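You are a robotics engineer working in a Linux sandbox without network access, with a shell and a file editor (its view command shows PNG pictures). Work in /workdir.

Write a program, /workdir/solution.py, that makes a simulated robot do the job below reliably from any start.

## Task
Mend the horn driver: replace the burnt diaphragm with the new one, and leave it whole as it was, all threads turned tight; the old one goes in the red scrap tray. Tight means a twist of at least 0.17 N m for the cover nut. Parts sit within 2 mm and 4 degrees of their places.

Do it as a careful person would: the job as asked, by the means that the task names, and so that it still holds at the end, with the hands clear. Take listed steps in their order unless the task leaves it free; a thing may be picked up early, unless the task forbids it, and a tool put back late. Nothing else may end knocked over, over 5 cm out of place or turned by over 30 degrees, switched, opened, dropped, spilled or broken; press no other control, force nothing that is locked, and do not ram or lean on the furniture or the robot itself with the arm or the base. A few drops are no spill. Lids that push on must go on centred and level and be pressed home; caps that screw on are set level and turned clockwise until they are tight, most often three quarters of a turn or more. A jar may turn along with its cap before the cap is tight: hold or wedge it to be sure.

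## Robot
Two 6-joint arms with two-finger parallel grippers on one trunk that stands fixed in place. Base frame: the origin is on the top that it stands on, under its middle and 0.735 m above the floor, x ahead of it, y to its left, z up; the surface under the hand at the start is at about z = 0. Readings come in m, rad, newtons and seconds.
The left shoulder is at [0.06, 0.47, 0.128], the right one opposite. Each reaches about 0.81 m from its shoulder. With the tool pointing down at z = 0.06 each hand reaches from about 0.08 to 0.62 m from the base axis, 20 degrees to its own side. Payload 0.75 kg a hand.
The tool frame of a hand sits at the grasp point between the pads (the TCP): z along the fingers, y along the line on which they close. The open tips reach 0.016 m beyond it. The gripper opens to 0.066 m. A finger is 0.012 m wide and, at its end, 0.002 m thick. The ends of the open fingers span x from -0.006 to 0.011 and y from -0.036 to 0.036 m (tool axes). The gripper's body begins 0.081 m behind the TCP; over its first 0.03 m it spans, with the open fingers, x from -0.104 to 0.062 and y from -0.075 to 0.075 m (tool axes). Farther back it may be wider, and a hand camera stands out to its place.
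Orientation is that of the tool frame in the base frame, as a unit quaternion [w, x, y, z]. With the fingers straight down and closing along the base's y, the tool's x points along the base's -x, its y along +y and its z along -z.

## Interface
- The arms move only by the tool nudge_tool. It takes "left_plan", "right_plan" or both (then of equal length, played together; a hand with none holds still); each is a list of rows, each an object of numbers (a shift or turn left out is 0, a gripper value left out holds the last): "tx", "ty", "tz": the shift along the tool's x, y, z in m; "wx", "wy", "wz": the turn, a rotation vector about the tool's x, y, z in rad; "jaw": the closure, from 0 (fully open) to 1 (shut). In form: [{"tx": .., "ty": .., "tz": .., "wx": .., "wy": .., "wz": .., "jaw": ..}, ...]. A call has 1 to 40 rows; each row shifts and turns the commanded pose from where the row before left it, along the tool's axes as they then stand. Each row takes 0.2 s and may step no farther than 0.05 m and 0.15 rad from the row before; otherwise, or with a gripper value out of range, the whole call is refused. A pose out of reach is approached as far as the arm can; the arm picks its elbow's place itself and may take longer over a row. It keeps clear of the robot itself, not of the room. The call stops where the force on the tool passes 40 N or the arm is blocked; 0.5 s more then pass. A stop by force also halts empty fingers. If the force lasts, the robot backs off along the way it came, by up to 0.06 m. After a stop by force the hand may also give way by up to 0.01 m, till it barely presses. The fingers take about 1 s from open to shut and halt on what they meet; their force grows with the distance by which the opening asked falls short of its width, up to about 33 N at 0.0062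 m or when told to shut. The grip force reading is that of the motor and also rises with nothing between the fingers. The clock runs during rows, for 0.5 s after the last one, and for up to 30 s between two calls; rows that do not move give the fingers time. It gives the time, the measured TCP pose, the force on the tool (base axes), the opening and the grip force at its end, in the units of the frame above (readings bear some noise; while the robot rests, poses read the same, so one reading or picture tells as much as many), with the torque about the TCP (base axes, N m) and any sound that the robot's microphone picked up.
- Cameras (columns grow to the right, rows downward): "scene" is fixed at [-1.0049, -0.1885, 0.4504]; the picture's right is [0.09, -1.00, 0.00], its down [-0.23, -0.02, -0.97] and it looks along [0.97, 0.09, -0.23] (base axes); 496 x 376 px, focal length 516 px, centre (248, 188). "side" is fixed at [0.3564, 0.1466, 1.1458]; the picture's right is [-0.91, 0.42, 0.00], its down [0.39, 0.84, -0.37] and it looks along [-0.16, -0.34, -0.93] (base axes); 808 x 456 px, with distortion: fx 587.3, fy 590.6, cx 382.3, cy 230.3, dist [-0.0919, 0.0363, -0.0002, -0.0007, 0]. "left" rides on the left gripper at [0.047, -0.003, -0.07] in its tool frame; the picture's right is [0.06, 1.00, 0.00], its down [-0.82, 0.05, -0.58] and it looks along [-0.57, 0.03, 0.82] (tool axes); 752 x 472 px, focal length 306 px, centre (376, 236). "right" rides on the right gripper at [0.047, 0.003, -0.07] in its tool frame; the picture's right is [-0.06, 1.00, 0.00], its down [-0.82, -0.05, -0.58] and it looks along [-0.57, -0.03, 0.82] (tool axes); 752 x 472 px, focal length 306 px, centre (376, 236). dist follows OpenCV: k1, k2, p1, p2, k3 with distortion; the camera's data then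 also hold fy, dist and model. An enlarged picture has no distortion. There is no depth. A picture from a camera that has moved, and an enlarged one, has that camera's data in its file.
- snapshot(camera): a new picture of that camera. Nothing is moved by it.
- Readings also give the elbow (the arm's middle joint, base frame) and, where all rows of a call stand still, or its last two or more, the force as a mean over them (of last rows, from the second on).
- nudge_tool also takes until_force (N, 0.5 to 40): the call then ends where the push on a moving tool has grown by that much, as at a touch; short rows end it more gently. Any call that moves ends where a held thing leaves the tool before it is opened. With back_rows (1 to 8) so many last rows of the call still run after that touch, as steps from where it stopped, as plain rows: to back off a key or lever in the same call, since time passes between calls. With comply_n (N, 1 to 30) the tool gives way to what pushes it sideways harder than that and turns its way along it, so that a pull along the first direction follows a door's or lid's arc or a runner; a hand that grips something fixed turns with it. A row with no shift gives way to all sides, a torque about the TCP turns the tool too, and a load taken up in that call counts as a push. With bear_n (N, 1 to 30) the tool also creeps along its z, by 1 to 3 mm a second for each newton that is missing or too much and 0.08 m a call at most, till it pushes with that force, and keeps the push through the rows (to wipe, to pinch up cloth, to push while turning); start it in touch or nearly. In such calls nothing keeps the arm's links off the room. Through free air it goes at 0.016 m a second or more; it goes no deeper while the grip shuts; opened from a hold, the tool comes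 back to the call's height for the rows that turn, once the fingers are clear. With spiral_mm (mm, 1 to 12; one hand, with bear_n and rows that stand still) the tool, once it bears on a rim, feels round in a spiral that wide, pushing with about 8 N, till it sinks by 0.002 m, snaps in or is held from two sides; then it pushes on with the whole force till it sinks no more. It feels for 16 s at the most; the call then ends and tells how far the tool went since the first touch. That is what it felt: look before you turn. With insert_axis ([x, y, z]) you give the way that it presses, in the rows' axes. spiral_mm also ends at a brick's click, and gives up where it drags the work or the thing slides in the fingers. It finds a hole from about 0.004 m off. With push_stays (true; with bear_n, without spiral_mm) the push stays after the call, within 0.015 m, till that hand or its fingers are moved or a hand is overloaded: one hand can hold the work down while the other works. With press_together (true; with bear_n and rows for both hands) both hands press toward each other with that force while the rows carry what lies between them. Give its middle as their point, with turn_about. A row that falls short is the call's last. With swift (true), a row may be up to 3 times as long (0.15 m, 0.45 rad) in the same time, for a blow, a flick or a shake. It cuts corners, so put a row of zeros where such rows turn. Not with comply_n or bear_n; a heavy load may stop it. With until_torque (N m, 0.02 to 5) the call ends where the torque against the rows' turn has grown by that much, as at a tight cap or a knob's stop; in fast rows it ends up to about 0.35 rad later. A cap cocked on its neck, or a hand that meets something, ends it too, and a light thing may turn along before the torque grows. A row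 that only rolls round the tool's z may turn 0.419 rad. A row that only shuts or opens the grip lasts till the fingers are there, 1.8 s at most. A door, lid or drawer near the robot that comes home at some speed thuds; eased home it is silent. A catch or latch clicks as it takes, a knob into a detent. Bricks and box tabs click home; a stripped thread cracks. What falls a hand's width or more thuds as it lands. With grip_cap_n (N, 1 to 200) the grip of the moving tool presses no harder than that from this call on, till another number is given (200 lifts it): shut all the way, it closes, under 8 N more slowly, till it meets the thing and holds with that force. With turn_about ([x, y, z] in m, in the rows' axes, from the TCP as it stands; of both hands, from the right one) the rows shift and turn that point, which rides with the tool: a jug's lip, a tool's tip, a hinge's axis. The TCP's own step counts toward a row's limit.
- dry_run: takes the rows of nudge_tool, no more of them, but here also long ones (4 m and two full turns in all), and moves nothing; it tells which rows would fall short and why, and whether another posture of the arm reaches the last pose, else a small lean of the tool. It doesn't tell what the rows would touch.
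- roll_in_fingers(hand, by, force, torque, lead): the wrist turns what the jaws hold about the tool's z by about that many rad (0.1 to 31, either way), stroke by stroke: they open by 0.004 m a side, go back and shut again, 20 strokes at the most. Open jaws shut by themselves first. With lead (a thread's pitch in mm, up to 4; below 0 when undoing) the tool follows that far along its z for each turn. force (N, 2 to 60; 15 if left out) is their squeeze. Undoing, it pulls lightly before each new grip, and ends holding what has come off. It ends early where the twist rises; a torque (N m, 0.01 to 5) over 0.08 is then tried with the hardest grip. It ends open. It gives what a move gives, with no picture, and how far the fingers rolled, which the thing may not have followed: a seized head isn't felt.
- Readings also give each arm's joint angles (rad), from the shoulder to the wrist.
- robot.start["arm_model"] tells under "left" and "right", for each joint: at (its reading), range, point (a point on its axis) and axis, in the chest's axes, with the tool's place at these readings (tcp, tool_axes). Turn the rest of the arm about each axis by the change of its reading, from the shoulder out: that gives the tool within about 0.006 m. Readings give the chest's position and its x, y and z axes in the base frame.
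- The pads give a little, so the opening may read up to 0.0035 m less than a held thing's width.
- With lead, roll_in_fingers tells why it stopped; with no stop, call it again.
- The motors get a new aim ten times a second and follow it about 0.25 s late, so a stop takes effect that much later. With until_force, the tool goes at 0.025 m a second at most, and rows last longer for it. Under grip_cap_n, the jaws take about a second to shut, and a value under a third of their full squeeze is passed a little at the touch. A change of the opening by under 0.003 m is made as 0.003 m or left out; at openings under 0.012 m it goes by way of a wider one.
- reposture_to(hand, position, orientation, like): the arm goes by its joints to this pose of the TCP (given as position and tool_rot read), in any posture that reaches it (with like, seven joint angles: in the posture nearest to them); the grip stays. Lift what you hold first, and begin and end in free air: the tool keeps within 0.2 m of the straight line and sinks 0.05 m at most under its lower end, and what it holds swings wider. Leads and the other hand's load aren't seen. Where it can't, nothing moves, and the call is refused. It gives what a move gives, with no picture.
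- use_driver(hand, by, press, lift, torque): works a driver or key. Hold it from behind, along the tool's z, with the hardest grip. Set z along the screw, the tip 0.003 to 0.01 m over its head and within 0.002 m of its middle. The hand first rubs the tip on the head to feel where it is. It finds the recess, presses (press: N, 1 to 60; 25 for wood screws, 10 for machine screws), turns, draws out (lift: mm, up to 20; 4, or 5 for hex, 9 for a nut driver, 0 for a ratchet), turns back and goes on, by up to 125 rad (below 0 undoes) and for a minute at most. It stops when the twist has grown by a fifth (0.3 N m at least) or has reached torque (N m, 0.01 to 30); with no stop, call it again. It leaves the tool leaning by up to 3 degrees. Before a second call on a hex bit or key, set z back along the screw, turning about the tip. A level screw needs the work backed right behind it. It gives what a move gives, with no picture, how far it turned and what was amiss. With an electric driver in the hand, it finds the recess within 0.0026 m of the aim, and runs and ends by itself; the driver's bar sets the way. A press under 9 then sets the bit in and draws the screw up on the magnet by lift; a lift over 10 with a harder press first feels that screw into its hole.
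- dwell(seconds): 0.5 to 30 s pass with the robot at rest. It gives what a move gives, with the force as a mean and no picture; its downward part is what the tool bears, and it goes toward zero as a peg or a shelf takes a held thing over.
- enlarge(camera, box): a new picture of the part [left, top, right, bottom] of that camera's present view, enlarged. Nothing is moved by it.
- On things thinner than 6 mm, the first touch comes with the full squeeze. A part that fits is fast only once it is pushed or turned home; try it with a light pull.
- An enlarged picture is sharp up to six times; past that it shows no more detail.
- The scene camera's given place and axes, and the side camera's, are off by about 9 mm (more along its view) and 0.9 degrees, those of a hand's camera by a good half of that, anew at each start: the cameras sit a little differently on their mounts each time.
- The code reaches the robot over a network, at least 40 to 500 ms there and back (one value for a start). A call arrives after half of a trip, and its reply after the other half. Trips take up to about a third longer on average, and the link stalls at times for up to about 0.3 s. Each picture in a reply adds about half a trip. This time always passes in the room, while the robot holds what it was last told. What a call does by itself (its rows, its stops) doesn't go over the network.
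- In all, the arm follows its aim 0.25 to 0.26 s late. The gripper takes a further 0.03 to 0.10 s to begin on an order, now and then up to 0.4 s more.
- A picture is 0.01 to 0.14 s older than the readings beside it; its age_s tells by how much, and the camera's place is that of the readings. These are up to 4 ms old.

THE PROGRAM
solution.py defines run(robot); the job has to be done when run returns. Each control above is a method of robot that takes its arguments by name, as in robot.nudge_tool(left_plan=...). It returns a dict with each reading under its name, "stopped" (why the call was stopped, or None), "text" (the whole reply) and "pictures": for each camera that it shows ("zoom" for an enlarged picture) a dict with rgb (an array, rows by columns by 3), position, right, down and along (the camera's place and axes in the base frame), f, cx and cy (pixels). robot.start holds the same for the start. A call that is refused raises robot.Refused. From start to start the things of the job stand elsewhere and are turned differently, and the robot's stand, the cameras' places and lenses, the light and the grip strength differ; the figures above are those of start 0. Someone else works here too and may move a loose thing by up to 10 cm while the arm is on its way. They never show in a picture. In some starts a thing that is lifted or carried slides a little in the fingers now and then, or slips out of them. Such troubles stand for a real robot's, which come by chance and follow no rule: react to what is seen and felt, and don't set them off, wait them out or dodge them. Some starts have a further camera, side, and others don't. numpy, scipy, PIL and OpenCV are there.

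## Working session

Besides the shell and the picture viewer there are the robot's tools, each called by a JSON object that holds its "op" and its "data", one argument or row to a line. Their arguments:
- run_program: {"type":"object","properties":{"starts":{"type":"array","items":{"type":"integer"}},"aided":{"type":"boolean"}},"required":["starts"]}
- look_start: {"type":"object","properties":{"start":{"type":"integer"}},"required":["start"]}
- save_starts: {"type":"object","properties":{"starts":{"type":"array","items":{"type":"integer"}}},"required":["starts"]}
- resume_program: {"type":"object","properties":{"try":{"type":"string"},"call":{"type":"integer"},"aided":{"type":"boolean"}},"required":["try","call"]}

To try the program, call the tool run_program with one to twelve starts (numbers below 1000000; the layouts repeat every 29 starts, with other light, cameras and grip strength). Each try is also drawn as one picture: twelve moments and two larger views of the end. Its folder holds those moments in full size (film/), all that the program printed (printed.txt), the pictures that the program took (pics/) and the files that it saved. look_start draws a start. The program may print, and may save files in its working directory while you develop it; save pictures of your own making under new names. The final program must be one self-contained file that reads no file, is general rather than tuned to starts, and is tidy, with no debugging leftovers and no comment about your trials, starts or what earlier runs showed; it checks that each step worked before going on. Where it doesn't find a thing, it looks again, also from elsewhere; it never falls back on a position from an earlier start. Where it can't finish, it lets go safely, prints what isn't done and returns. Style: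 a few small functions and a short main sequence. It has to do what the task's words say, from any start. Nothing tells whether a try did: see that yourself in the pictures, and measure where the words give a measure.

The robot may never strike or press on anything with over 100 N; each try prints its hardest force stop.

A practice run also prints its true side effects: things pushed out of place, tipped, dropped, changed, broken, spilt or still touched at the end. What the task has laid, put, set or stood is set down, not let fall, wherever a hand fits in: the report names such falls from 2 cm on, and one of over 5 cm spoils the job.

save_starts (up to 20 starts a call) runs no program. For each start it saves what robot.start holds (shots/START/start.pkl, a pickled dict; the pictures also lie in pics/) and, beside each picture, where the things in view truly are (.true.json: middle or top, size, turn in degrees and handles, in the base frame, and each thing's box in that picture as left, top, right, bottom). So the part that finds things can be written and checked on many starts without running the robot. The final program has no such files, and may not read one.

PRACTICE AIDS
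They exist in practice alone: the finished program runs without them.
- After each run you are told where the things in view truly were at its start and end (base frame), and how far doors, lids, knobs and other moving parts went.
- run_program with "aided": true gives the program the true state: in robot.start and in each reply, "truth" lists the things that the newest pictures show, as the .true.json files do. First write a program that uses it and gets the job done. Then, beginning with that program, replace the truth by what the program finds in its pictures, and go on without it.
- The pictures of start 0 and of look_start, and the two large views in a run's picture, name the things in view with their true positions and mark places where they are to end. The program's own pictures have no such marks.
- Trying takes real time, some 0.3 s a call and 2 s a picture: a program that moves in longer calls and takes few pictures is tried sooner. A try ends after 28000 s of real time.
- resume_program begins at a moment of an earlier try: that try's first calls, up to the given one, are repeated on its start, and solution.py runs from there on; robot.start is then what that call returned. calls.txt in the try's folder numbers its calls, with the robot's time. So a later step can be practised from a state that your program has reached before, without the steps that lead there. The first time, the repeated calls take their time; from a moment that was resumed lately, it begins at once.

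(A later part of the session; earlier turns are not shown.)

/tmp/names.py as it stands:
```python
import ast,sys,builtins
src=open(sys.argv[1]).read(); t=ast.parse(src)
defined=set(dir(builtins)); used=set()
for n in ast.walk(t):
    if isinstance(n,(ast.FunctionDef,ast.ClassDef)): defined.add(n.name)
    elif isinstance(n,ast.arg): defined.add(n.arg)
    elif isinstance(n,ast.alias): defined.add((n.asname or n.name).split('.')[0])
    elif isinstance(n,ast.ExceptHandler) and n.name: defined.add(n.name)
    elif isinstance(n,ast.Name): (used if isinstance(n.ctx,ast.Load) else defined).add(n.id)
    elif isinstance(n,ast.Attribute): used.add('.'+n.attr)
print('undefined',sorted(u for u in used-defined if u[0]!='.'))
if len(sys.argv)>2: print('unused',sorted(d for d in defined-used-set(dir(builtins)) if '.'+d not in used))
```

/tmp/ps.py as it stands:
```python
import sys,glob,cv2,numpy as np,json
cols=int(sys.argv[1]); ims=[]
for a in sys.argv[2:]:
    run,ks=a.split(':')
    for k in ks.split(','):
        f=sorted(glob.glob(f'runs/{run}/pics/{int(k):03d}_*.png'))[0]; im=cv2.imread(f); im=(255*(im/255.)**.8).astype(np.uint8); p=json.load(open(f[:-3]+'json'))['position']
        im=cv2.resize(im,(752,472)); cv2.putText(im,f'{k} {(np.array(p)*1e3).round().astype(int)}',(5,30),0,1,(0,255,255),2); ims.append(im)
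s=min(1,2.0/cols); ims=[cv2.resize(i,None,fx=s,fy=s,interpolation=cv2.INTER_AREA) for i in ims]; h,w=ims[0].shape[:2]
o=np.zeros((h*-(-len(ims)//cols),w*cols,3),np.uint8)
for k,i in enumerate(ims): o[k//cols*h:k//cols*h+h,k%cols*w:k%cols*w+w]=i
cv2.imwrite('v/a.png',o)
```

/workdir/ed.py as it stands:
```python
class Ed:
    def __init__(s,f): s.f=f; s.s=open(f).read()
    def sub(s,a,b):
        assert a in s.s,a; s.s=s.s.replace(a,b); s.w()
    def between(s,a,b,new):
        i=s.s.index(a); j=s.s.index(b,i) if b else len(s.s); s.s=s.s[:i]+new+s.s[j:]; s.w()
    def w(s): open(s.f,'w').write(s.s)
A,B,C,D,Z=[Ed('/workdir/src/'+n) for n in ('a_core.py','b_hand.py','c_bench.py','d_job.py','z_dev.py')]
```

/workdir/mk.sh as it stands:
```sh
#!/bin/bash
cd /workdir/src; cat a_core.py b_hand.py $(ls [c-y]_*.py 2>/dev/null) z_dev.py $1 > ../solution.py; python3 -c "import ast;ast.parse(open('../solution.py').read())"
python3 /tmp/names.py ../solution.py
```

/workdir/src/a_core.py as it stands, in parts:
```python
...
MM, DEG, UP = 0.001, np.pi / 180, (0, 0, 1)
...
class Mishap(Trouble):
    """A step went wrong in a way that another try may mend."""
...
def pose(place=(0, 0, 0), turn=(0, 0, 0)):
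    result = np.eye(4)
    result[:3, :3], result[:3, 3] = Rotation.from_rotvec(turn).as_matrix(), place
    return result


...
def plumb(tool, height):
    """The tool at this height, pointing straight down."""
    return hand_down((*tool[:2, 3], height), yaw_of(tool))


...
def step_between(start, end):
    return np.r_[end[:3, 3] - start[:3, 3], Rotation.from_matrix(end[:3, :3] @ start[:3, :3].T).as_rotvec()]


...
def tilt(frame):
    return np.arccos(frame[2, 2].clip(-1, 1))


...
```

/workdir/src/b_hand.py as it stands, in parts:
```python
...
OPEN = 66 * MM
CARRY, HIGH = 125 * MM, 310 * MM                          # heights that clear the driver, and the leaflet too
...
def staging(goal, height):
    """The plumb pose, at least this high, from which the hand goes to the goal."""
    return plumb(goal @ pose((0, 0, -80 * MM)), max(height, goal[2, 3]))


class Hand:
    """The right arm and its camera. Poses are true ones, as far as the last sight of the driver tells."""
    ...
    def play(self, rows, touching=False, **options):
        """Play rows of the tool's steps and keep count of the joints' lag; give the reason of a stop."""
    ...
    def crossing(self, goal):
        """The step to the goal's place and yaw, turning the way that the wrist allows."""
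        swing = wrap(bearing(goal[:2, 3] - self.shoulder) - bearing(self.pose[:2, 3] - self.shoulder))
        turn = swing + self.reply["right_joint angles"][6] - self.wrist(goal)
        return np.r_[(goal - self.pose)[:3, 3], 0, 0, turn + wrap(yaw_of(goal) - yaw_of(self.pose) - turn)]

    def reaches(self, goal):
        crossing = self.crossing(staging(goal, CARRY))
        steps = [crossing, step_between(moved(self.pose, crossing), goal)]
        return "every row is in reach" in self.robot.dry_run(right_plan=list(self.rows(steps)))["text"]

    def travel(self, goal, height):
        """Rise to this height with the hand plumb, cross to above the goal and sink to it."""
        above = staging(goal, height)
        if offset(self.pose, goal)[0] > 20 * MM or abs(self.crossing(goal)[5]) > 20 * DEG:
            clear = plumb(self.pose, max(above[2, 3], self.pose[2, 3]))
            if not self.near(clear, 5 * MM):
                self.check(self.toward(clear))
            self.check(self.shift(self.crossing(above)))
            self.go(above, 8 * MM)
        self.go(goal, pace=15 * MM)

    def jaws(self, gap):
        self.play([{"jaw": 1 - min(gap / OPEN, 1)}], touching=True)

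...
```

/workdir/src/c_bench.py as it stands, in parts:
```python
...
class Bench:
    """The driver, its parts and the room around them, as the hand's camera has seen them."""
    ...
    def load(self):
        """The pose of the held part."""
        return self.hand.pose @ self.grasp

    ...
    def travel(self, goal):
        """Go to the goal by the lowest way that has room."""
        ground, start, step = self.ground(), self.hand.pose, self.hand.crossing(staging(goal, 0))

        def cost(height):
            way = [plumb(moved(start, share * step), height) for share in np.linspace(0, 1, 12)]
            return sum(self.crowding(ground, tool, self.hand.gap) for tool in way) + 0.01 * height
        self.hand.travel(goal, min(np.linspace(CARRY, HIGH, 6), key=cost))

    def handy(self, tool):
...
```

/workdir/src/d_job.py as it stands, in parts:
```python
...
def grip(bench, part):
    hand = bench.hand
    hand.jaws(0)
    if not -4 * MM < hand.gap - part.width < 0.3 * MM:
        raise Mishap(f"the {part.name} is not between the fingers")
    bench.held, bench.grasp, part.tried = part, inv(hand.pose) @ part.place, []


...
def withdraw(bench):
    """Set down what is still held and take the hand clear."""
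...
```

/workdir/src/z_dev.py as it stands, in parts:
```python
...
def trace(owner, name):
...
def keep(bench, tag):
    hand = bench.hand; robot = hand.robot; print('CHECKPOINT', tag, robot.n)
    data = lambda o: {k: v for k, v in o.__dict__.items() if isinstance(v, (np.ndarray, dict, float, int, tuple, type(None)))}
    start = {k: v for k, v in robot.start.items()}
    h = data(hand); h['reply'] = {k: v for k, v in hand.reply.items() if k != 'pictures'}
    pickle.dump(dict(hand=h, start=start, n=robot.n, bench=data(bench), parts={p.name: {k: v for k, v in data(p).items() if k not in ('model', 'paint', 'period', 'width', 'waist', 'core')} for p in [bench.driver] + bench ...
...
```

View /workdir/v/a.png

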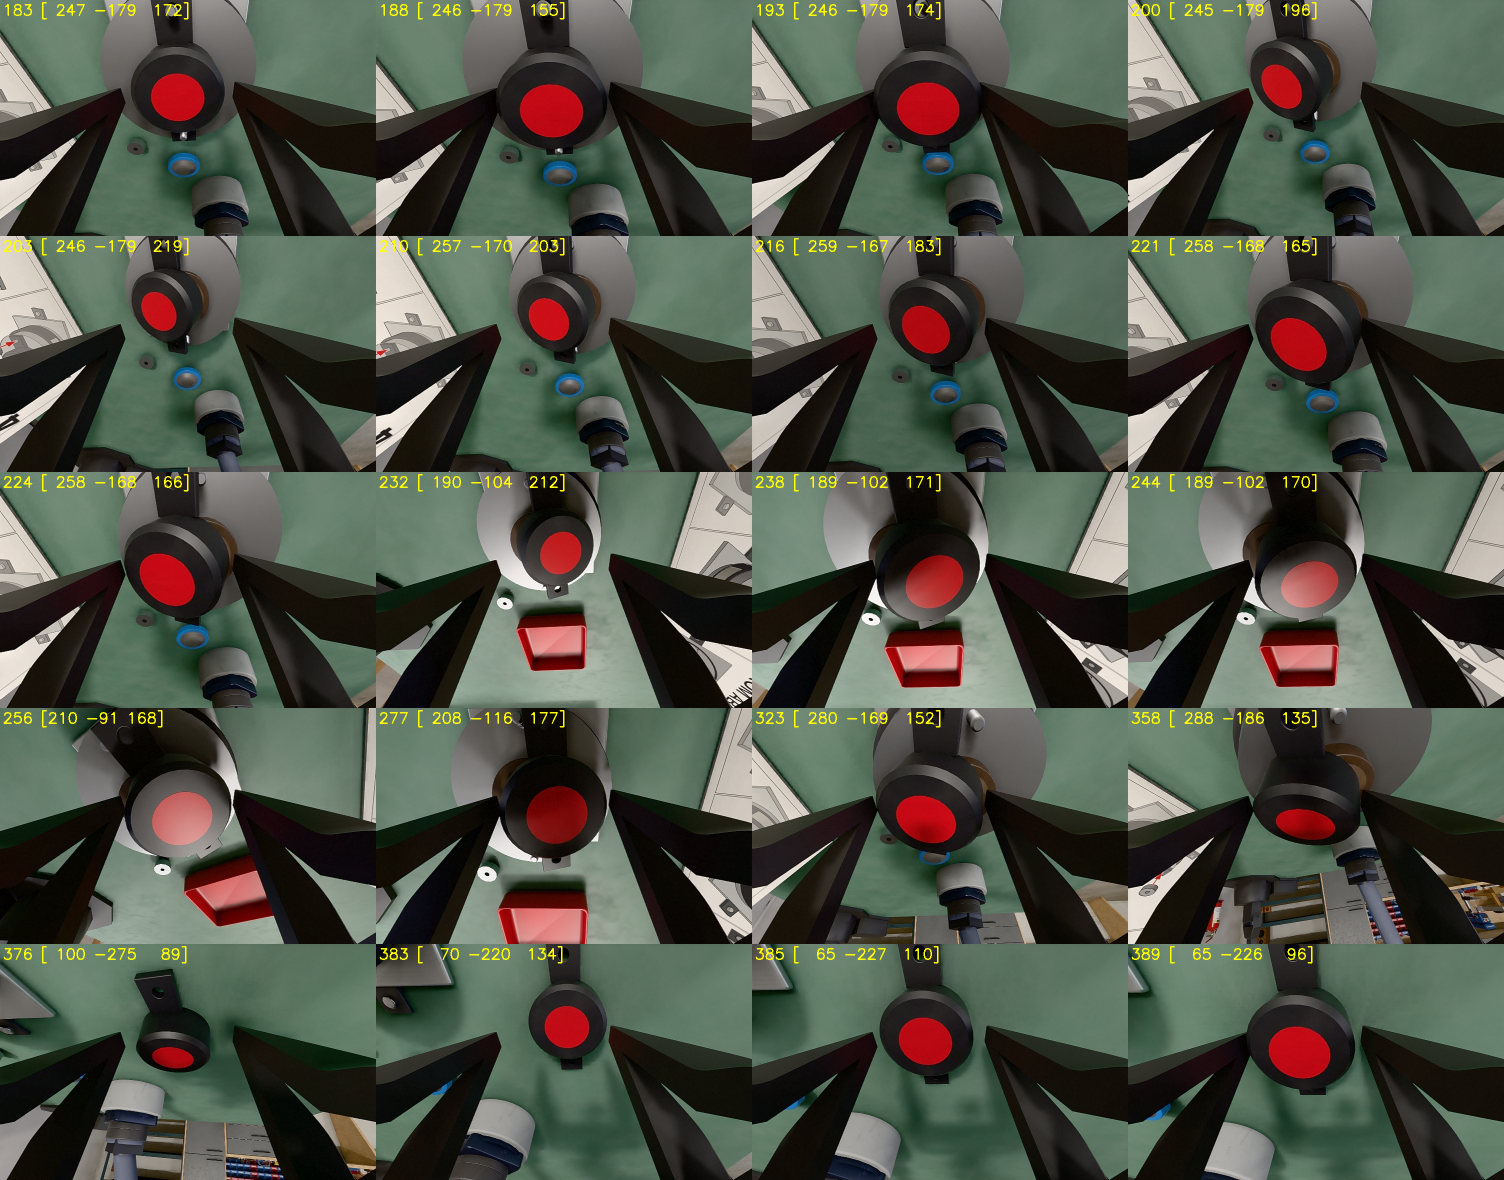

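```bash
cd /workdir && cat > /tmp/pl.py <<'EOF'
import sys,glob,json,numpy as np
out=[]
for f in sorted(glob.glob(f'runs/{sys.argv[1]}/pics/*_right.json')):
    d=json.load(open(f)); R=np.c_[d['right'],d['down'],d['along']]
    z=R@np.array([0,-0.58,0.82]); x=R@np.array([-0.06,-0.82,-0.57]); p=np.array(d['position'])+0.07*z-0.047*x
    k=int(f.split('/')[-1][:3])
    if int(sys.argv[2])<=k<=int(sys.argv[3]): out.append(f"{k}:{','.join(str(int(v)) for v in p*1e3)}")
print(' '.join(out))
EOF
python3 /tmp/pl.py 031_start1009 60 560; echo; python3 /tmp/pl.py 031_start1011 60 560
```

```text
60:112,-38,92 65:112,-39,89 68:113,-38,90 71:113,-39,91 74:113,-38,92 77:114,-38,92 80:113,-39,93 83:113,-39,94 86:113,-38,95 89:112,-38,96 94:110,-36,121 101:145,-208,55 107:144,-212,53 112:171,-105,137 115:171,-102,103 119:172,-103,88 124:170,-103,88 126:170,-103,89 129:170,-102,89 131:170,-102,90 134:170,-103,91 136:170,-103,92 139:170,-104,93 141:170,-102,94 144:170,-103,95 146:170,-104,96 152:169,-101,95 157:171,-102,117 164:278,-99,53 170:277,-104,49 176:141,-70,130 179:139,-73,104 182:139,-72,87 190:139,-76,105 197:-62,-179,58 203:-65,-178,57 211:139,-72,118 213:139,-72,95 219:138,-72,79 226:139,-74,97 233:287,-233,95 235:290,-231,63 241:286,-234,59 249:48,-175,66 251:50,-176,45 256:51,-176,28 259:51,-176,49 265:143,-68,101 268:143,-67,95 270:144,-68,95 272:144,-69,91 274:143,-68,92 276:144,-67,88 278:144,-67,86 280:144,-67,82 283:146,-67,104 292:-59,-175,66 294:-59,-176,44 298:-59,-174,28 301:-58,-175,46 306:143,-66,120 308:142,-69,106 310:142,-70,106 313:142,-69,106 315:144,-70,105 317:143,-69,99 319:143,-69,95 321:143,-69,90 323:143,-68,89 326:143,-69,111 333:148,-206,62 335:146,-207,42 339:147,-209,21 343:149,-208,40 347:112,-35,111 349:110,-35,103 351:109,-37,100 353:110,-36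,100 355:110,-36,100 357:109,-36,100 359:110,-37,100 361:109,-36,96 363:110,-37,95 365:110,-37,94 368:112,-39,91 374:109,-36,94 376:109,-37,95 378:110,-35,95 385:110,-36,94 390:110,-36,92 396:110,-36,95 401:109,-35,88 406:110,-37,90 408:110,-37,90 426:112,-38,88 445:113,-38,89 473:112,-38,88 492:111,-37,89 499:282,-98,61 501:283,-95,43 505:283,-96,22 509:284,-97,37 514:170,-106,114 516:172,-103,104 518:172,-105,98 520:172,-102,98 522:172,-103,98 531:150,-210,50 536:152,-208,51 541:150,-208,61 545:150,-208,38 550:150,-207,21 557:150,-212,38

62:112,-39,88 65:112,-38,89 68:112,-38,91 75:112,-39,89 78:113,-39,91 81:112,-39,92 84:113,-39,93 89:112,-37,90 96:108,-37,111 103:95,-198,48 108:92,-202,52 113:170,-106,134 115:172,-104,97 121:173,-106,85 125:171,-104,85 127:172,-104,87 133:169,-105,86 140:171,-104,87 143:170,-104,87 145:171,-104,88 148:170,-104,89 150:170,-105,90 153:171,-104,91 155:171,-106,92 158:171,-105,93 167:173,-104,113 173:280,-101,50 179:282,-101,47 187:141,-73,127 189:140,-73,103 194:140,-75,83 202:140,-75,102 208:379,-102,52 214:379,-101,48 222:141,-75,121 225:139,-76,93 230:140,-76,76 235:139,-75,95 242:293,-241,95 244:288,-233,60 249:285,-235,59 256:17,-176,61 259:16,-175,41 265:18,-175,24 270:16,-175,43 275:143,-68,99 277:143,-68,89 279:142,-69,89 281:143,-68,86 283:143,-68,86 285:142,-68,86 287:142,-68,86 289:142,-69,84 292:143,-69,80 294:143,-69,78 297:142,-67,100 304:384,-92,65 308:384,-95,40 310:384,-95,25 313:384,-95,38 319:142,-71,115 321:143,-71,102 323:144,-70,99 325:143,-70,99 327:143,-70,94 329:144,-70,89 331:144,-69,85 333:144,-70,84 336:147,-68,107 343:96,-196,61 345:96,-197,38 347:95,-197,19 354:94,-197,39 358:109,-37,108 360:110,-37,100 362:110,-37,96 364:109,-37,95 366:110,-37,95 368:110,-38,93 370:110,-38,91 373:113,-39,91 378:110,-37,90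 380:110,-37,89 382:110,-36,88 385:109,-37,87 391:110,-37,90 397:109,-38,87 400:109,-37,87 402:109,-37,85 422:113,-39,86 443:113,-39,86 461:112,-39,85 482:113,-39,86 502:113,-39,85 517:110,-37,84 526:281,-97,56 530:281,-95,36 534:282,-95,20 537:281,-96,35 541:174,-106,110 543:172,-106,97 545:173,-106,97 553:282,-99,49 560:282,-96,47
```

```bash
cd /workdir && python3 /tmp/ps.py 3 031_start1009:516,518,520,522,531 031_start1011:541,543,545,553; sed -n 478,500p runs/031_start1009/calls.txt | tr '\n' ';'; echo; sed -n 498,520p runs/031_start1011/calls.txt | tr '\n' ';'; grep -h "  !" runs/024*/trace.txt runs/027*/trace.txt | grep -v "left the tool" | wc -l
```

```text
478 883.1 s nudge_tool;479 884.0 s nudge_tool;480 885.1 s dry_run;481 885.2 s dry_run;482 886.9 s nudge_tool;483 888.8 s nudge_tool;484 890.9 s nudge_tool;485 892.0 s nudge_tool;486 892.2 s snapshot;487 893.9 s nudge_tool;488 897.6 s nudge_tool;489 898.7 s nudge_tool;490 900.6 s nudge_tool;491 900.8 s snapshot;492 901.9 s nudge_tool;493 902.8 s dry_run;494 902.9 s dry_run;495 904.6 s nudge_tool;496 904.8 s snapshot;497 906.8 s nudge_tool;498 907.9 s nudge_tool;499 908.1 s snapshot;500 910.0 s nudge_tool;
498 844.9 s snapshot;499 847.0 s nudge_tool;500 847.1 s snapshot;501 848.4 s nudge_tool;502 848.5 s snapshot;503 850.4 s nudge_tool;504 851.1 s nudge_tool;505 851.9 s dry_run;506 852.0 s dry_run;507 853.6 s nudge_tool;508 855.4 s nudge_tool;509 857.4 s nudge_tool;510 857.5 s snapshot;511 859.0 s nudge_tool;512 860.0 s nudge_tool;513 863.6 s nudge_tool;514 864.6 s nudge_tool;515 866.6 s nudge_tool;516 866.6 s snapshot;517 867.6 s nudge_tool;518 868.3 s dry_run;519 868.4 s dry_run;520 869.8 s nudge_tool;49
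```

View /workdir/v/a.png

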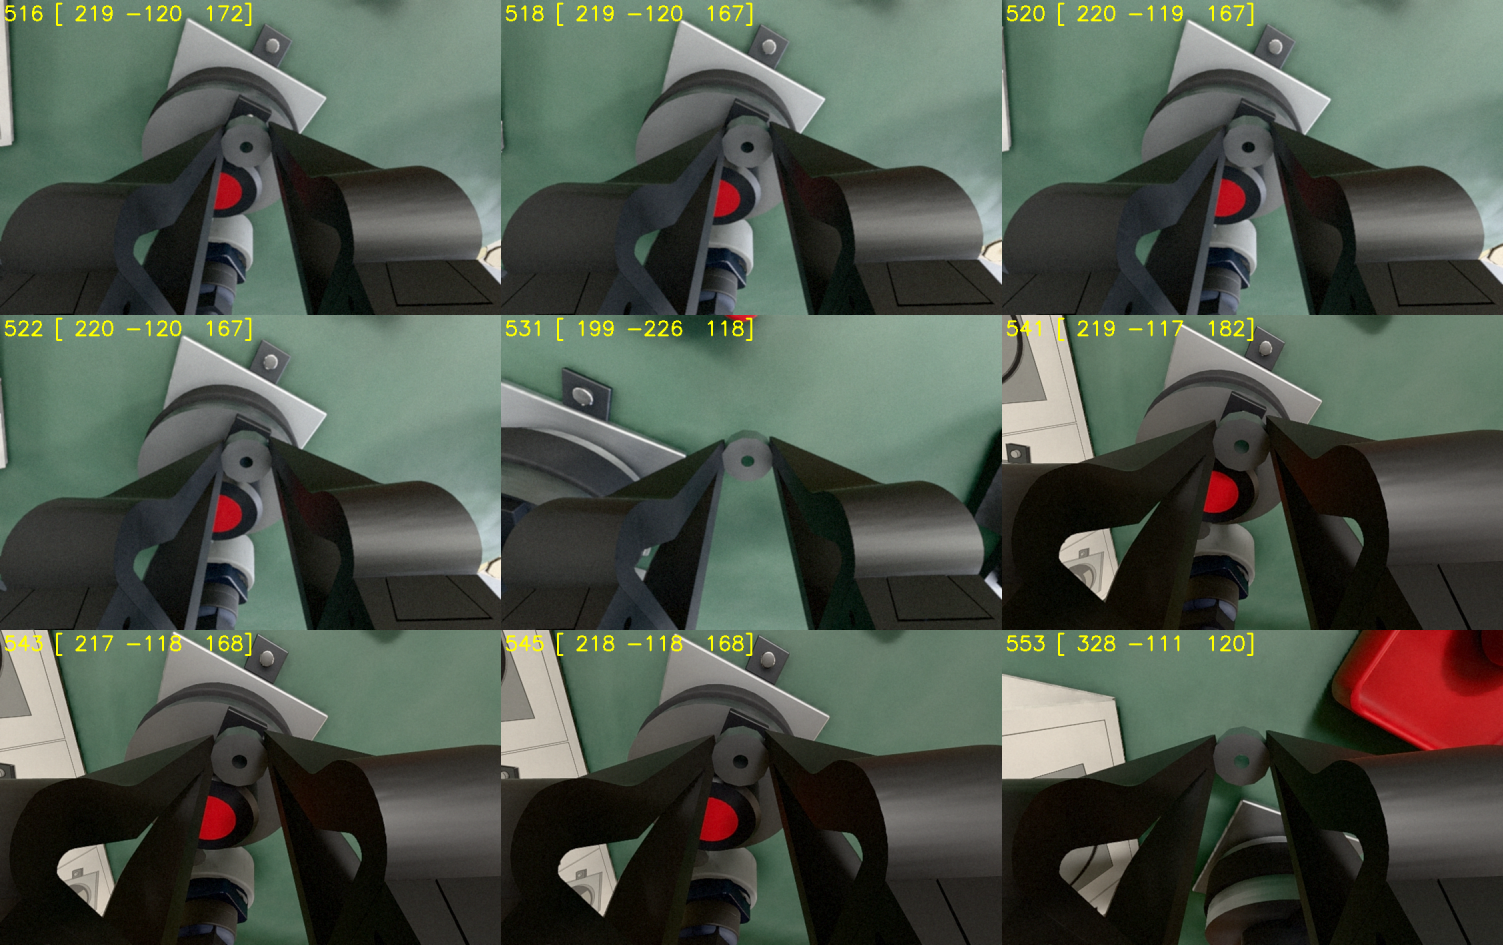

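```bash
cd /workdir && for r in runs/024*; do echo -n "$(basename $r): "; awk '/^===== [5-8]/{printf "| "} /^===== [0-4]/{next} /  sink/{gsub(/[\[\]]/," "); printf "%.1f/%.1f ", sqrt($2*$2+$3*$3), $4} /^  !/{printf "STOP "} END{print ""}' $r/trace.txt | cut -d'|' -f4,5; done
```

```text
024_start107:  1.0/9.0 0.8/7.6 0.6/7.8 0.2/3.7 0.2/0.3 | 2.2/10.7 0.9/7.9 0.5/7.7 0.4/4.3 0.0/-0.1 
024_start12:  1.1/9.2 1.2/6.4 0.5/6.2 0.2/2.0 0.2/0.2 | 1.2/8.9 0.4/2.2 0.2/0.1 
024_start200:  1.8/6.7 1.5/5.9 0.5/5.6 0.1/0.0 | 1.2/9.5 0.5/4.7 0.4/1.5 0.1/0.0 
024_start201:  1.2/8.7 1.0/4.1 0.6/4.0 0.0/-0.1 | 1.2/9.9 0.4/5.6 0.2/1.5 0.2/0.2 
024_start202: 
024_start203:  1.5/10.0 0.6/5.7 1.2/2.0 0.1/-0.0 | 1.1/8.0 1.0/2.5 0.7/2.4 0.0/0.0 
024_start204:  0.7/8.6 0.5/2.9 0.0/0.0 | 0.7/7.8 1.2/7.8 1.1/8.0 0.7/3.0 0.7/2.9 0.2/0.3 
024_start205:  1.7/6.5 0.6/5.8 0.3/3.3 0.1/-0.1 | 1.5/9.1 0.5/6.0 0.2/0.0 
024_start206:  1.4/10.0 0.9/6.8 0.4/6.5 1.0/2.7 0.3/2.5 0.0/0.0 | 0.7/9.4 1.3/4.0 1.3/4.1 0.7/4.3 0.1/0.1 
024_start207:  0.7/10.6 1.1/8.6 1.0/5.8 0.3/5.6 0.3/0.3 | 1.5/8.8 1.2/2.6 0.7/2.5 0.6/2.1 0.0/-0.1 
024_start4:  2.6/10.6 1.0/5.2 1.0/5.2 1.0/5.2 0.2/5.2 1.1/2.1 0.2/1.3 0.1/0.1 | 1.0/8.6 1.1/5.4 1.0/5.4 0.8/5.5 0.7/5.6 0.7/5.7 0.1/0.1 
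024_start74:  1.0/7.1 1.0/7.4 0.5/7.7 0.7/3.4 1.0/3.7 0.7/4.1 0.1/-0.1 | STOP 
```

```bash
cd /workdir && cat > /tmp/e3.py <<'EOF'
from ed import *
B.between('''    def reaches(self, goal):''','''    def travel(self, goal, height):''','''    def reaches(self, goal, heights=(CARRY, HIGH)):
        """Whether the arm can travel to the goal at one of these heights."""
        for height in heights:
            above = staging(goal, height)
            lift = step_between(self.pose, plumb(self.pose, max(above[2, 3], self.pose[2, 3])))
            steps = [lift, self.crossing(above) - np.r_[lift[:3], 0, 0, 0], step_between(above, goal)]
            if "every row is in reach" in self.robot.dry_run(right_plan=list(self.rows(steps)))["text"]:
                return True
        return False

''')
C.sub('''        self.hand.travel(goal, min(np.linspace(CARRY, HIGH, 6), key=cost))
''','''        heights = sorted(np.linspace(CARRY, HIGH, 6), key=cost)
        self.hand.travel(goal, next((height for height in heights if self.hand.reaches(goal, [height])), heights[0]))
''')
D.sub('''    if not -4 * MM < hand.gap - part.width < 0.3 * MM:''','''    cant = abs(hand.pose[:3, 1] @ part.place[:3, 2])
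    if not -4 * MM < hand.gap - part.width < (0.3 + 15 * cant) * MM:''')
EOF
PYTHONPATH=. python3 /tmp/e3.py
cat > src/t16.py <<'EOF'
T0 = time.time()
NAMES = {'cover': 'back cover', 'first nut': 'cover nut', 'second nut': 'cover nut'}
def true_of(hand, part):
    T = hand.robot.snapshot(camera='right').get('truth') or []
    return [(t['centre'], t['tilt']) for t in T if t['name'] == NAMES.get(part.name, part.name) and 'centre' in t]
DROPS = 0; BENCH = None; RNG = None
_shift = Hand.shift
def _drop_shift(self, step, pace=25 * MM, **options):
    global DROPS
    if DROPS and BENCH.held and not BENCH.askew and norm(step[:3]) > 7 * MM:
        DROPS -= 1
        if not DROPS:
            share = RNG.uniform(0.1, 1); count = max(int(np.ceil(max(norm(step[:3]) / pace, norm(step[3:]) / 0.14) * share)), 2)
            rows = list(self.rows([step * share / count] * count)); rows[-1]['jaw'] = 1 - min((BENCH.held.width + 5 * MM) / OPEN, 1)
            self.play(rows + [{}, {}]); self.jaws(0)
            print('DROP', BENCH.held.name, self.robot.n, 't', self.reply['time_s'], 'share', round(share, 2), self.pose[:3, 3] * 1e3, sys._getframe(1).f_code.co_name)
            raise Mishap('dropped')
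    return _shift(self, step, pace, **options)
Hand.shift = _drop_shift
def main(robot):
    global DROPS, BENCH, RNG
    RNG = np.random.default_rng(int(abs(robot.start['right_position'][0] * 1e4 + robot.start['right_position'][1] * 1e5)))
    for n in ('find', 'travel', 'inspect'): trace(Bench, n)
    for n in ('reach_for', 'grip', 'set_down', 'recover', 'unscrew', 'install', 'lower_onto', 'sink', 'tighten'): trace(globals(), n)
    bench = BENCH = Bench(Hand(robot)); todo = steps(bench); out = []
    parts = [None, *bench.nuts, bench.cover, bench.old, bench.new, bench.cover, *bench.nuts]
    for k, part in enumerate(parts):
        print('=====', k, todo[k][0], 'real', round(time.time() - T0), 'cpu', round(time.process_time())); t = bench.hand.reply['time_s']
        DROPS = 0 if k == 0 else int(RNG.choice([2, 3, 3, 4]) if k < 3 else RNG.choice([1, 2, 2, 3]) if k < 5 else RNG.choice([3, 4, 4, 5]))
        try: todo[k][1](); ok = 'ok'
        except Exception: traceback.print_exc(file=sys.stdout); ok = 'FAIL'; DROPS = 0; withdraw(bench)
        keep(bench, k)
        if part: print('RESULT', k, part.name, ok, round(bench.hand.reply['time_s'] - t), 's', (part.place[:3, 3] * 1e3).round(), round(tilt(part.place) / DEG), true_of(bench.hand, part)); out.append(ok)
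        if ok != 'ok' and k > 2: break
    withdraw(bench); print('===== end', 'real', round(time.time() - T0), 'cpu', round(time.process_time())); print(out)
EOF
./mk.sh t16.py
```

```text
undefined []
```

{"op": "run_program", "data": {
  "starts": [300,301,302,303,304,305,306,307,308,309,310,311],
  "aided": true
}}

```text
start 300: the program ran to its end; ended at 1687 s after 912 calls; force stops 0; side effects: none; picture: runs/033_start300/film.png
truly, at the start (base frame, m): new diaphragm middle [0.05, -0.104, 0.011], turned 60.0 degrees; back cover middle [0.216, -0.145, 0.073], turned -45.0 degrees; cover nut middle [0.185, -0.114, 0.072], turned -45.0 degrees; cover nut middle [0.247, -0.176, 0.072], turned -45.0 degrees; red scrap tray top [0.364, -0.308, 0.004], turned -45.0 degrees; red scrap tray middle [0.364, -0.308, 0.015], turned -45.0 degrees
truly, at the end (base frame, m): new diaphragm middle [0.05, -0.104, 0.011], turned 60.0 degrees; back cover middle [-0.092, -0.189, 0.013], turned 151.0 degrees; cover nut middle [0.147, 0.036, 0.007], turned -55.0 degrees; cover nut middle [0.36, -0.157, 0.007], turned -61.0 degrees; burnt diaphragm middle [0.216, -0.145, 0.064], turned -45.0 degrees; red scrap tray top [0.364, -0.308, 0.004], turned -45.0 degrees; red scrap tray middle [0.364, -0.308, 0.015], turned -45.0 degrees
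===== end real 3248 cpu 547
['ok', 'FAIL', 'FAIL']

start 301: the program ran to its end; ended at 1476 s after 883 calls; force stops 0; side effects: none; picture: runs/033_start301/film.png
truly, at the start (base frame, m): new diaphragm middle [0.109, -0.049, 0.011], turned -87.0 degrees; back cover middle [0.216, -0.145, 0.073], turned -45.0 degrees; cover nut middle [0.185, -0.114, 0.072], turned -45.0 degrees; cover nut middle [0.247, -0.176, 0.072], turned -45.0 degrees; red scrap tray top [0.364, -0.308, 0.004], turned -45.0 degrees; red scrap tray middle [0.364, -0.308, 0.015], turned -45.0 degrees; leaflet middle [0.378, -0.054, 0.133], turned -44.0 degrees
truly, at the end (base frame, m): new diaphragm middle [0.216, -0.145, 0.064], turned 177.0 degrees; back cover middle [0.216, -0.145, 0.073], turned -45.0 degrees; cover nut middle [0.185, -0.114, 0.072], turned 11.0 degrees; cover nut middle [0.247, -0.176, 0.072], turned -94.0 degrees; burnt diaphragm middle [0.365, -0.309, 0.015], turned 46.0 degrees; red scrap tray top [0.364, -0.308, 0.004], turned -45.0 degrees; leaflet middle [0.378, -0.054, 0.133], turned -44.0 degrees; red scrap tray middle [0.364, -0.308, 0.015], turned -45.0 degrees
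===== end real 2583 cpu 225
['ok', 'ok', 'ok', 'ok', 'ok', 'ok', 'ok', 'ok']

start 302: the program ran to its end; ended at 1848 s after 1153 calls; force stops 0; side effects: none; picture: runs/033_start302/film.png
truly, at the start (base frame, m): new diaphragm middle [0.044, -0.125, 0.011], turned -153.0 degrees; back cover middle [0.145, -0.074, 0.073], turned -45.0 degrees; cover nut middle [0.114, -0.043, 0.072], turned -45.0 degrees; cover nut middle [0.176, -0.105, 0.072], turned -45.0 degrees; red scrap tray top [0.293, -0.237, 0.004], turned -45.0 degrees; red scrap tray middle [0.293, -0.237, 0.015], turned -45.0 degrees
truly, at the end (base frame, m): new diaphragm middle [0.145, -0.074, 0.064], turned 121.0 degrees; back cover middle [0.145, -0.075, 0.073], turned -45.0 degrees; cover nut middle [0.101, -0.022, 0.013], turned -156.0 degrees; cover nut middle [0.169, -0.209, 0.007], turned -32.0 degrees; burnt diaphragm middle [0.294, -0.233, 0.015], turned 45.0 degrees; red scrap tray top [0.294, -0.237, 0.004], turned -45.0 degrees; leaflet middle [0.398, 0.01, 0.133], turned -33.0 degrees; red scrap tray middle [0.294, -0.237, 0.015], turned -45.0 degrees
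===== end real 3819 cpu 839
['ok', 'FAIL', 'ok', 'ok', 'ok', 'ok', 'FAIL']

start 303: the program ran to its end; ended at 1874 s after 1188 calls; force stops 11, the hardest at 47 N; side effects: none; picture: runs/033_start303/film.png
truly, at the start (base frame, m): new diaphragm middle [0.12, -0.029, 0.011], turned -67.0 degrees; back cover middle [0.216, -0.145, 0.073], turned -45.0 degrees; cover nut middle [0.185, -0.114, 0.072], turned -45.0 degrees; cover nut middle [0.247, -0.176, 0.072], turned -45.0 degrees; red scrap tray top [0.364, -0.308, 0.004], turned -45.0 degrees; red scrap tray middle [0.364, -0.308, 0.015], turned -45.0 degrees; leaflet middle [0.316, 0.092, 0.133], turned -58.0 degrees
truly, at the end (base frame, m): new diaphragm middle [0.216, -0.145, 0.064], turned 5.0 degrees; back cover middle [0.215, -0.146, 0.073], turned -45.0 degrees; cover nut middle [0.185, -0.114, 0.072], turned 165.0 degrees; cover nut middle [0.212, -0.289, 0.007], turned -20.0 degrees; burnt diaphragm middle [0.366, -0.308, 0.015], turned 45.0 degrees; red scrap tray top [0.364, -0.307, 0.004], turned -45.0 degrees; red scrap tray middle [0.364, -0.307, 0.015], turned -45.0 degrees; leaflet middle [0.317, 0.093, 0.133], turned -58.0 degrees
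===== end real 3489 cpu 426
['ok', 'ok', 'ok', 'ok', 'ok', 'ok', 'ok', 'FAIL']

start 304: the program ran to its end; ended at 2179 s after 2416 calls; force stops 0; side effects: none; picture: runs/033_start304/film.png
truly, at the start (base frame, m): new diaphragm middle [0.089, -0.228, 0.011], turned -108.0 degrees; back cover middle [0.145, -0.074, 0.073], turned -45.0 degrees; cover nut middle [0.114, -0.043, 0.072], turned -45.0 degrees; cover nut middle [0.176, -0.105, 0.072], turned -45.0 degrees; red scrap tray top [0.293, -0.237, 0.004], turned -45.0 degrees; red scrap tray middle [0.293, -0.237, 0.015], turned -45.0 degrees; leaflet middle [0.289, 0.073, 0.133], turned -44.0 degrees
truly, at the end (base frame, m): new diaphragm middle [0.146, -0.075, 0.064], turned -104.0 degrees; back cover middle [0.146, -0.074, 0.073], turned -45.0 degrees; cover nut middle [0.024, 0.143, 0.007], turned 76.0 degrees; cover nut middle [0.431, -0.179, 0.007], turned -46.0 degrees; burnt diaphragm middle [0.306, -0.24, 0.015], turned -134.0 degrees; red scrap tray top [0.302, -0.244, 0.004], turned -50.0 degrees; leaflet middle [0.29, 0.074, 0.133], turned -44.0 degrees
===== end real 4102 cpu 467
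['ok', 'ok', 'ok', 'ok', 'ok', 'ok', 'FAIL']

start 305: the program ran to its end; ended at 1497 s after 4266 calls; force stops 0; side effects: none; picture: runs/033_start305/film.png
truly, at the start (base frame, m): new diaphragm middle [0.069, -0.112, 0.011], turned 42.0 degrees; back cover middle [0.216, -0.145, 0.073], turned -45.0 degrees; cover nut middle [0.185, -0.114, 0.072], turned -45.0 degrees; cover nut middle [0.247, -0.176, 0.072], turned -45.0 degrees; red scrap tray top [0.364, -0.308, 0.004], turned -45.0 degrees; red scrap tray middle [0.364, -0.308, 0.015], turned -45.0 degrees; leaflet middle [0.369, -0.014, 0.133], turned -40.0 degrees
truly, at the end (base frame, m): new diaphragm middle [0.056, -0.059, 0.011], turned -68.0 degrees; back cover middle [-0.021, -0.192, 0.013], turned -45.0 degrees; cover nut middle [0.079, -0.191, 0.007], turned -120.0 degrees; cover nut middle [0.231, -0.281, 0.007], turned 55.0 degrees; burnt diaphragm middle [0.364, -0.307, 0.015], turned -135.0 degrees; red scrap tray top [0.364, -0.308, 0.004], turned -45.0 degrees; leaflet middle [0.369, -0.014, 0.133], turned -40.0 degrees; red scrap tray middle [0.364, -0.308, 0.015], turned -45.0 degrees
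===== end real 3989 cpu 94
['ok', 'ok', 'ok', 'ok', 'FAIL']

start 306: the program ran to its end; ended at 1441 s after 1223 calls; force stops 12, the hardest at 53 N; side effects: none; picture: runs/033_start306/film.png
truly, at the start (base frame, m): new diaphragm middle [0.095, -0.182, 0.011], turned 78.0 degrees; back cover middle [0.145, -0.074, 0.073], turned -45.0 degrees; cover nut middle [0.114, -0.043, 0.072], turned -45.0 degrees; cover nut middle [0.176, -0.105, 0.072], turned -45.0 degrees; red scrap tray top [0.293, -0.237, 0.004], turned -45.0 degrees; red scrap tray middle [0.293, -0.237, 0.015], turned -45.0 degrees
truly, at the end (base frame, m): new diaphragm middle [0.145, -0.074, 0.064], turned 9.0 degrees; back cover middle [0.145, -0.074, 0.073], turned -45.0 degrees; cover nut middle [0.038, -0.047, 0.007], turned -21.0 degrees; cover nut middle [0.157, -0.207, 0.007], turned -37.0 degrees; burnt diaphragm middle [0.31, -0.226, 0.015], turned -95.0 degrees; red scrap tray top [0.31, -0.225, 0.004], turned -46.0 degrees; leaflet middle [0.352, 0.025, 0.133], turned -38.0 degrees; red scrap tray middle [0.31, -0.225, 0.015], turned -46.0 degrees
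===== end real 2793 cpu 279
['FAIL', 'ok', 'ok', 'ok', 'ok', 'ok', 'FAIL']

start 307: the program ran to its end; ended at 2499 s after 1426 calls; force stops 0; side effects: none; picture: runs/033_start307/film.png
truly, at the start (base frame, m): new diaphragm middle [0.102, -0.042, 0.011], turned -10.0 degrees; back cover middle [0.216, -0.145, 0.073], turned -45.0 degrees; cover nut middle [0.185, -0.114, 0.072], turned -45.0 degrees; cover nut middle [0.247, -0.176, 0.072], turned -45.0 degrees; red scrap tray top [0.364, -0.308, 0.004], turned -45.0 degrees; red scrap tray middle [0.364, -0.308, 0.015], turned -45.0 degrees
truly, at the end (base frame, m): new diaphragm middle [0.215, -0.146, 0.064], turned -117.0 degrees; back cover middle [0.216, -0.145, 0.073], turned -45.0 degrees; cover nut middle [0.185, -0.114, 0.072], turned -17.0 degrees; cover nut middle [0.247, -0.176, 0.072], turned -81.0 degrees; burnt diaphragm middle [0.365, -0.308, 0.015], turned -133.0 degrees; red scrap tray top [0.365, -0.308, 0.004], turned -45.0 degrees; leaflet middle [0.334, 0.018, 0.133], turned -39.0 degrees; red scrap tray middle [0.365, -0.308, 0.015], turned -45.0 degrees
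===== end real 4529 cpu 761
['ok', 'ok', 'ok', 'ok', 'ok', 'ok', 'ok', 'ok']

start 308: the program ran to its end; ended at 2126 s after 8496 calls; force stops 0; side effects: none; picture: runs/033_start308/film.png
truly, at the start (base frame, m): new diaphragm middle [0.109, -0.026, 0.011], turned 1.0 degrees; back cover middle [0.216, -0.145, 0.073], turned -45.0 degrees; cover nut middle [0.185, -0.114, 0.072], turned -45.0 degrees; cover nut middle [0.247, -0.176, 0.072], turned -45.0 degrees; red scrap tray top [0.364, -0.308, 0.004], turned -45.0 degrees; red scrap tray middle [0.364, -0.308, 0.015], turned -45.0 degrees
truly, at the end (base frame, m): new diaphragm middle [0.216, -0.145, 0.064], turned -43.0 degrees; back cover middle [0.216, -0.146, 0.073], turned -45.0 degrees; cover nut middle [0.206, 0.119, 0.012], turned 138.0 degrees; cover nut middle [0.35, -0.169, 0.007], turned -21.0 degrees; burnt diaphragm middle [0.364, -0.307, 0.015], turned -135.0 degrees; red scrap tray top [0.364, -0.308, 0.004], turned -45.0 degrees; leaflet middle [0.457, -0.007, 0.133], turned -42.0 degrees
===== end real 7347 cpu 359
['FAIL', 'ok', 'ok', 'ok', 'ok', 'ok', 'FAIL']

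start 309: the program ran to its end; ended at 1651 s after 1045 calls; force stops 0; side effects: none; picture: runs/033_start309/film.png
truly, at the start (base frame, m): new diaphragm middle [0.019, -0.139, 0.011], turned -87.0 degrees; back cover middle [0.216, -0.145, 0.073], turned -45.0 degrees; cover nut middle [0.185, -0.114, 0.072], turned -45.0 degrees; cover nut middle [0.247, -0.176, 0.072], turned -45.0 degrees; red scrap tray top [0.364, -0.308, 0.004], turned -45.0 degrees; red scrap tray middle [0.364, -0.308, 0.015], turned -45.0 degrees
truly, at the end (base frame, m): new diaphragm middle [0.216, -0.145, 0.064], turned -113.0 degrees; back cover middle [0.215, -0.146, 0.073], turned -45.0 degrees; cover nut middle [0.185, -0.114, 0.072], turned -50.0 degrees; cover nut middle [0.247, -0.176, 0.072], turned -10.0 degrees; burnt diaphragm middle [0.365, -0.304, 0.015], turned -135.0 degrees; red scrap tray top [0.364, -0.308, 0.004], turned -45.0 degrees; leaflet middle [0.368, 0.003, 0.133], turned -39.0 degrees; red scrap tray middle [0.364, -0.308, 0.015], turned -45.0 degrees
===== end real 2895 cpu 318
['ok', 'ok', 'ok', 'ok', 'ok', 'ok', 'ok', 'ok']

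start 310: the program ran to its end; ended at 2275 s after 1286 calls; force stops 0; side effects: none; picture: runs/033_start310/film.png
truly, at the start (base frame, m): new diaphragm middle [0.072, -0.187, 0.011], turned 132.0 degrees; back cover middle [0.145, -0.074, 0.073], turned -45.0 degrees; cover nut middle [0.114, -0.043, 0.072], turned -45.0 degrees; cover nut middle [0.176, -0.105, 0.072], turned -45.0 degrees; red scrap tray top [0.293, -0.237, 0.004], turned -45.0 degrees; red scrap tray middle [0.293, -0.237, 0.015], turned -45.0 degrees
truly, at the end (base frame, m): new diaphragm middle [0.145, -0.074, 0.064], turned 90.0 degrees; back cover middle [0.145, -0.074, 0.073], turned -45.0 degrees; cover nut middle [0.114, -0.043, 0.072], turned -170.0 degrees; cover nut middle [0.176, -0.105, 0.072], turned 74.0 degrees; burnt diaphragm middle [0.309, -0.246, 0.015], turned 103.0 degrees; red scrap tray top [0.304, -0.245, 0.004], turned -43.0 degrees; leaflet middle [0.38, 0.04, 0.133], turned -43.0 degrees; red scrap tray middle [0.304, -0.245, 0.015], turned -43.0 degrees
===== end real 3775 cpu 478
['ok', 'ok', 'ok', 'ok', 'ok', 'ok', 'ok', 'ok']

start 311: the program ran to its end; ended at 1265 s after 1042 calls; force stops 0; side effects: none; picture: runs/033_start311/film.png
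truly, at the start (base frame, m): new diaphragm middle [0.118, -0.049, 0.011], turned -25.0 degrees; back cover middle [0.216, -0.145, 0.073], turned -45.0 degrees; cover nut middle [0.185, -0.114, 0.072], turned -45.0 degrees; cover nut middle [0.247, -0.176, 0.072], turned -45.0 degrees; red scrap tray top [0.364, -0.308, 0.004], turned -45.0 degrees; red scrap tray middle [0.364, -0.308, 0.015], turned -45.0 degrees; leaflet middle [0.393, -0.018, 0.133], turned -30.0 degrees
truly, at the end (base frame, m): new diaphragm middle [0.216, -0.145, 0.064], turned -145.0 degrees; back cover middle [0.215, -0.144, 0.073], turned -45.0 degrees; cover nut middle [0.147, 0.149, 0.007], turned -61.0 degrees; cover nut middle [0.212, -0.282, 0.007], turned 9.0 degrees; burnt diaphragm middle [0.366, -0.303, 0.015], turned -134.0 degrees; red scrap tray top [0.365, -0.307, 0.004], turned -45.0 degrees; leaflet middle [0.398, -0.005, 0.133], turned -33.0 degrees
===== end real 2349 cpu 218
['FAIL', 'ok', 'ok', 'ok', 'ok', 'ok', 'FAIL']
```

```bash
cd /workdir; for r in runs/033*; do echo $(basename $r) $(grep -E "^DROP|^RESULT" $r/trace.txt | awk '/^DROP/{for(i=1;i<=NF;i++) if($i=="t") n=$(i-1)} /^RESULT/{for(i=1;i<=NF;i++) if($i=="s") s=$(i-1); print $2":"n":"($0~/FAIL/?"FAIL":"ok")":"s"s"; n="-"}') stops $(grep -c "force on the tool passed" $r/trace.txt); done
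```

```text
033_start300 1:81:ok:263s 2:193:FAIL:692s 3:589:FAIL:683s stops 0
033_start301 1:88:ok:256s 2:175:ok:228s 3:232:ok:97s 4:313:ok:68s 5:376:ok:81s 6:-:ok:57s 7:496:ok:328s 8:705:ok:321s stops 0
033_start302 1:108:ok:403s 2:305:FAIL:263s 3:410:ok:59s 4:473:ok:61s 5:535:ok:75s 6:608:ok:149s 7:734:FAIL:794s stops 0
033_start303 1:82:ok:354s 2:239:ok:272s 3:355:ok:200s 4:477:ok:70s 5:538:ok:106s 6:642:ok:98s 7:734:ok:462s 8:1031:FAIL:270s stops 11
033_start304 1:87:ok:281s 2:178:ok:880s 3:642:ok:149s 4:722:ok:70s 5:781:ok:101s 6:855:ok:153s 7:969:FAIL:498s stops 0
033_start305 1:76:ok:239s 2:170:ok:236s 3:232:ok:80s 4:297:ok:74s 5:364:FAIL:824s stops 0
033_start306 1:85:FAIL:359s 2:440:ok:251s 3:508:ok:90s 4:588:ok:394s 5:864:ok:214s 6:-:ok:53s 7:-:FAIL:37s stops 12
033_start307 1:86:ok:746s 2:433:ok:298s 3:542:ok:72s 4:604:ok:70s 5:701:ok:195s 6:842:ok:389s 7:1052:ok:368s 8:1253:ok:317s stops 0
033_start308 1:82:FAIL:990s 2:-:ok:169s 3:4297:ok:117s 4:4398:ok:60s 5:4480:ok:93s 6:4546:ok:177s 7:-:FAIL:474s stops 0
033_start309 1:83:ok:222s 2:179:ok:248s 3:253:ok:94s 4:340:ok:59s 5:401:ok:73s 6:472:ok:160s 7:605:ok:272s 8:756:ok:478s stops 0
033_start310 1:99:ok:281s 2:192:ok:244s 3:260:ok:103s 4:337:ok:210s 5:479:ok:186s 6:615:ok:110s 7:695:ok:368s 8:906:ok:722s stops 0
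033_start311 1:88:FAIL:497s 2:465:ok:249s 3:538:ok:75s 4:601:ok:74s 5:-:ok:52s 6:697:ok:144s 7:-:FAIL:122s stops 0
```

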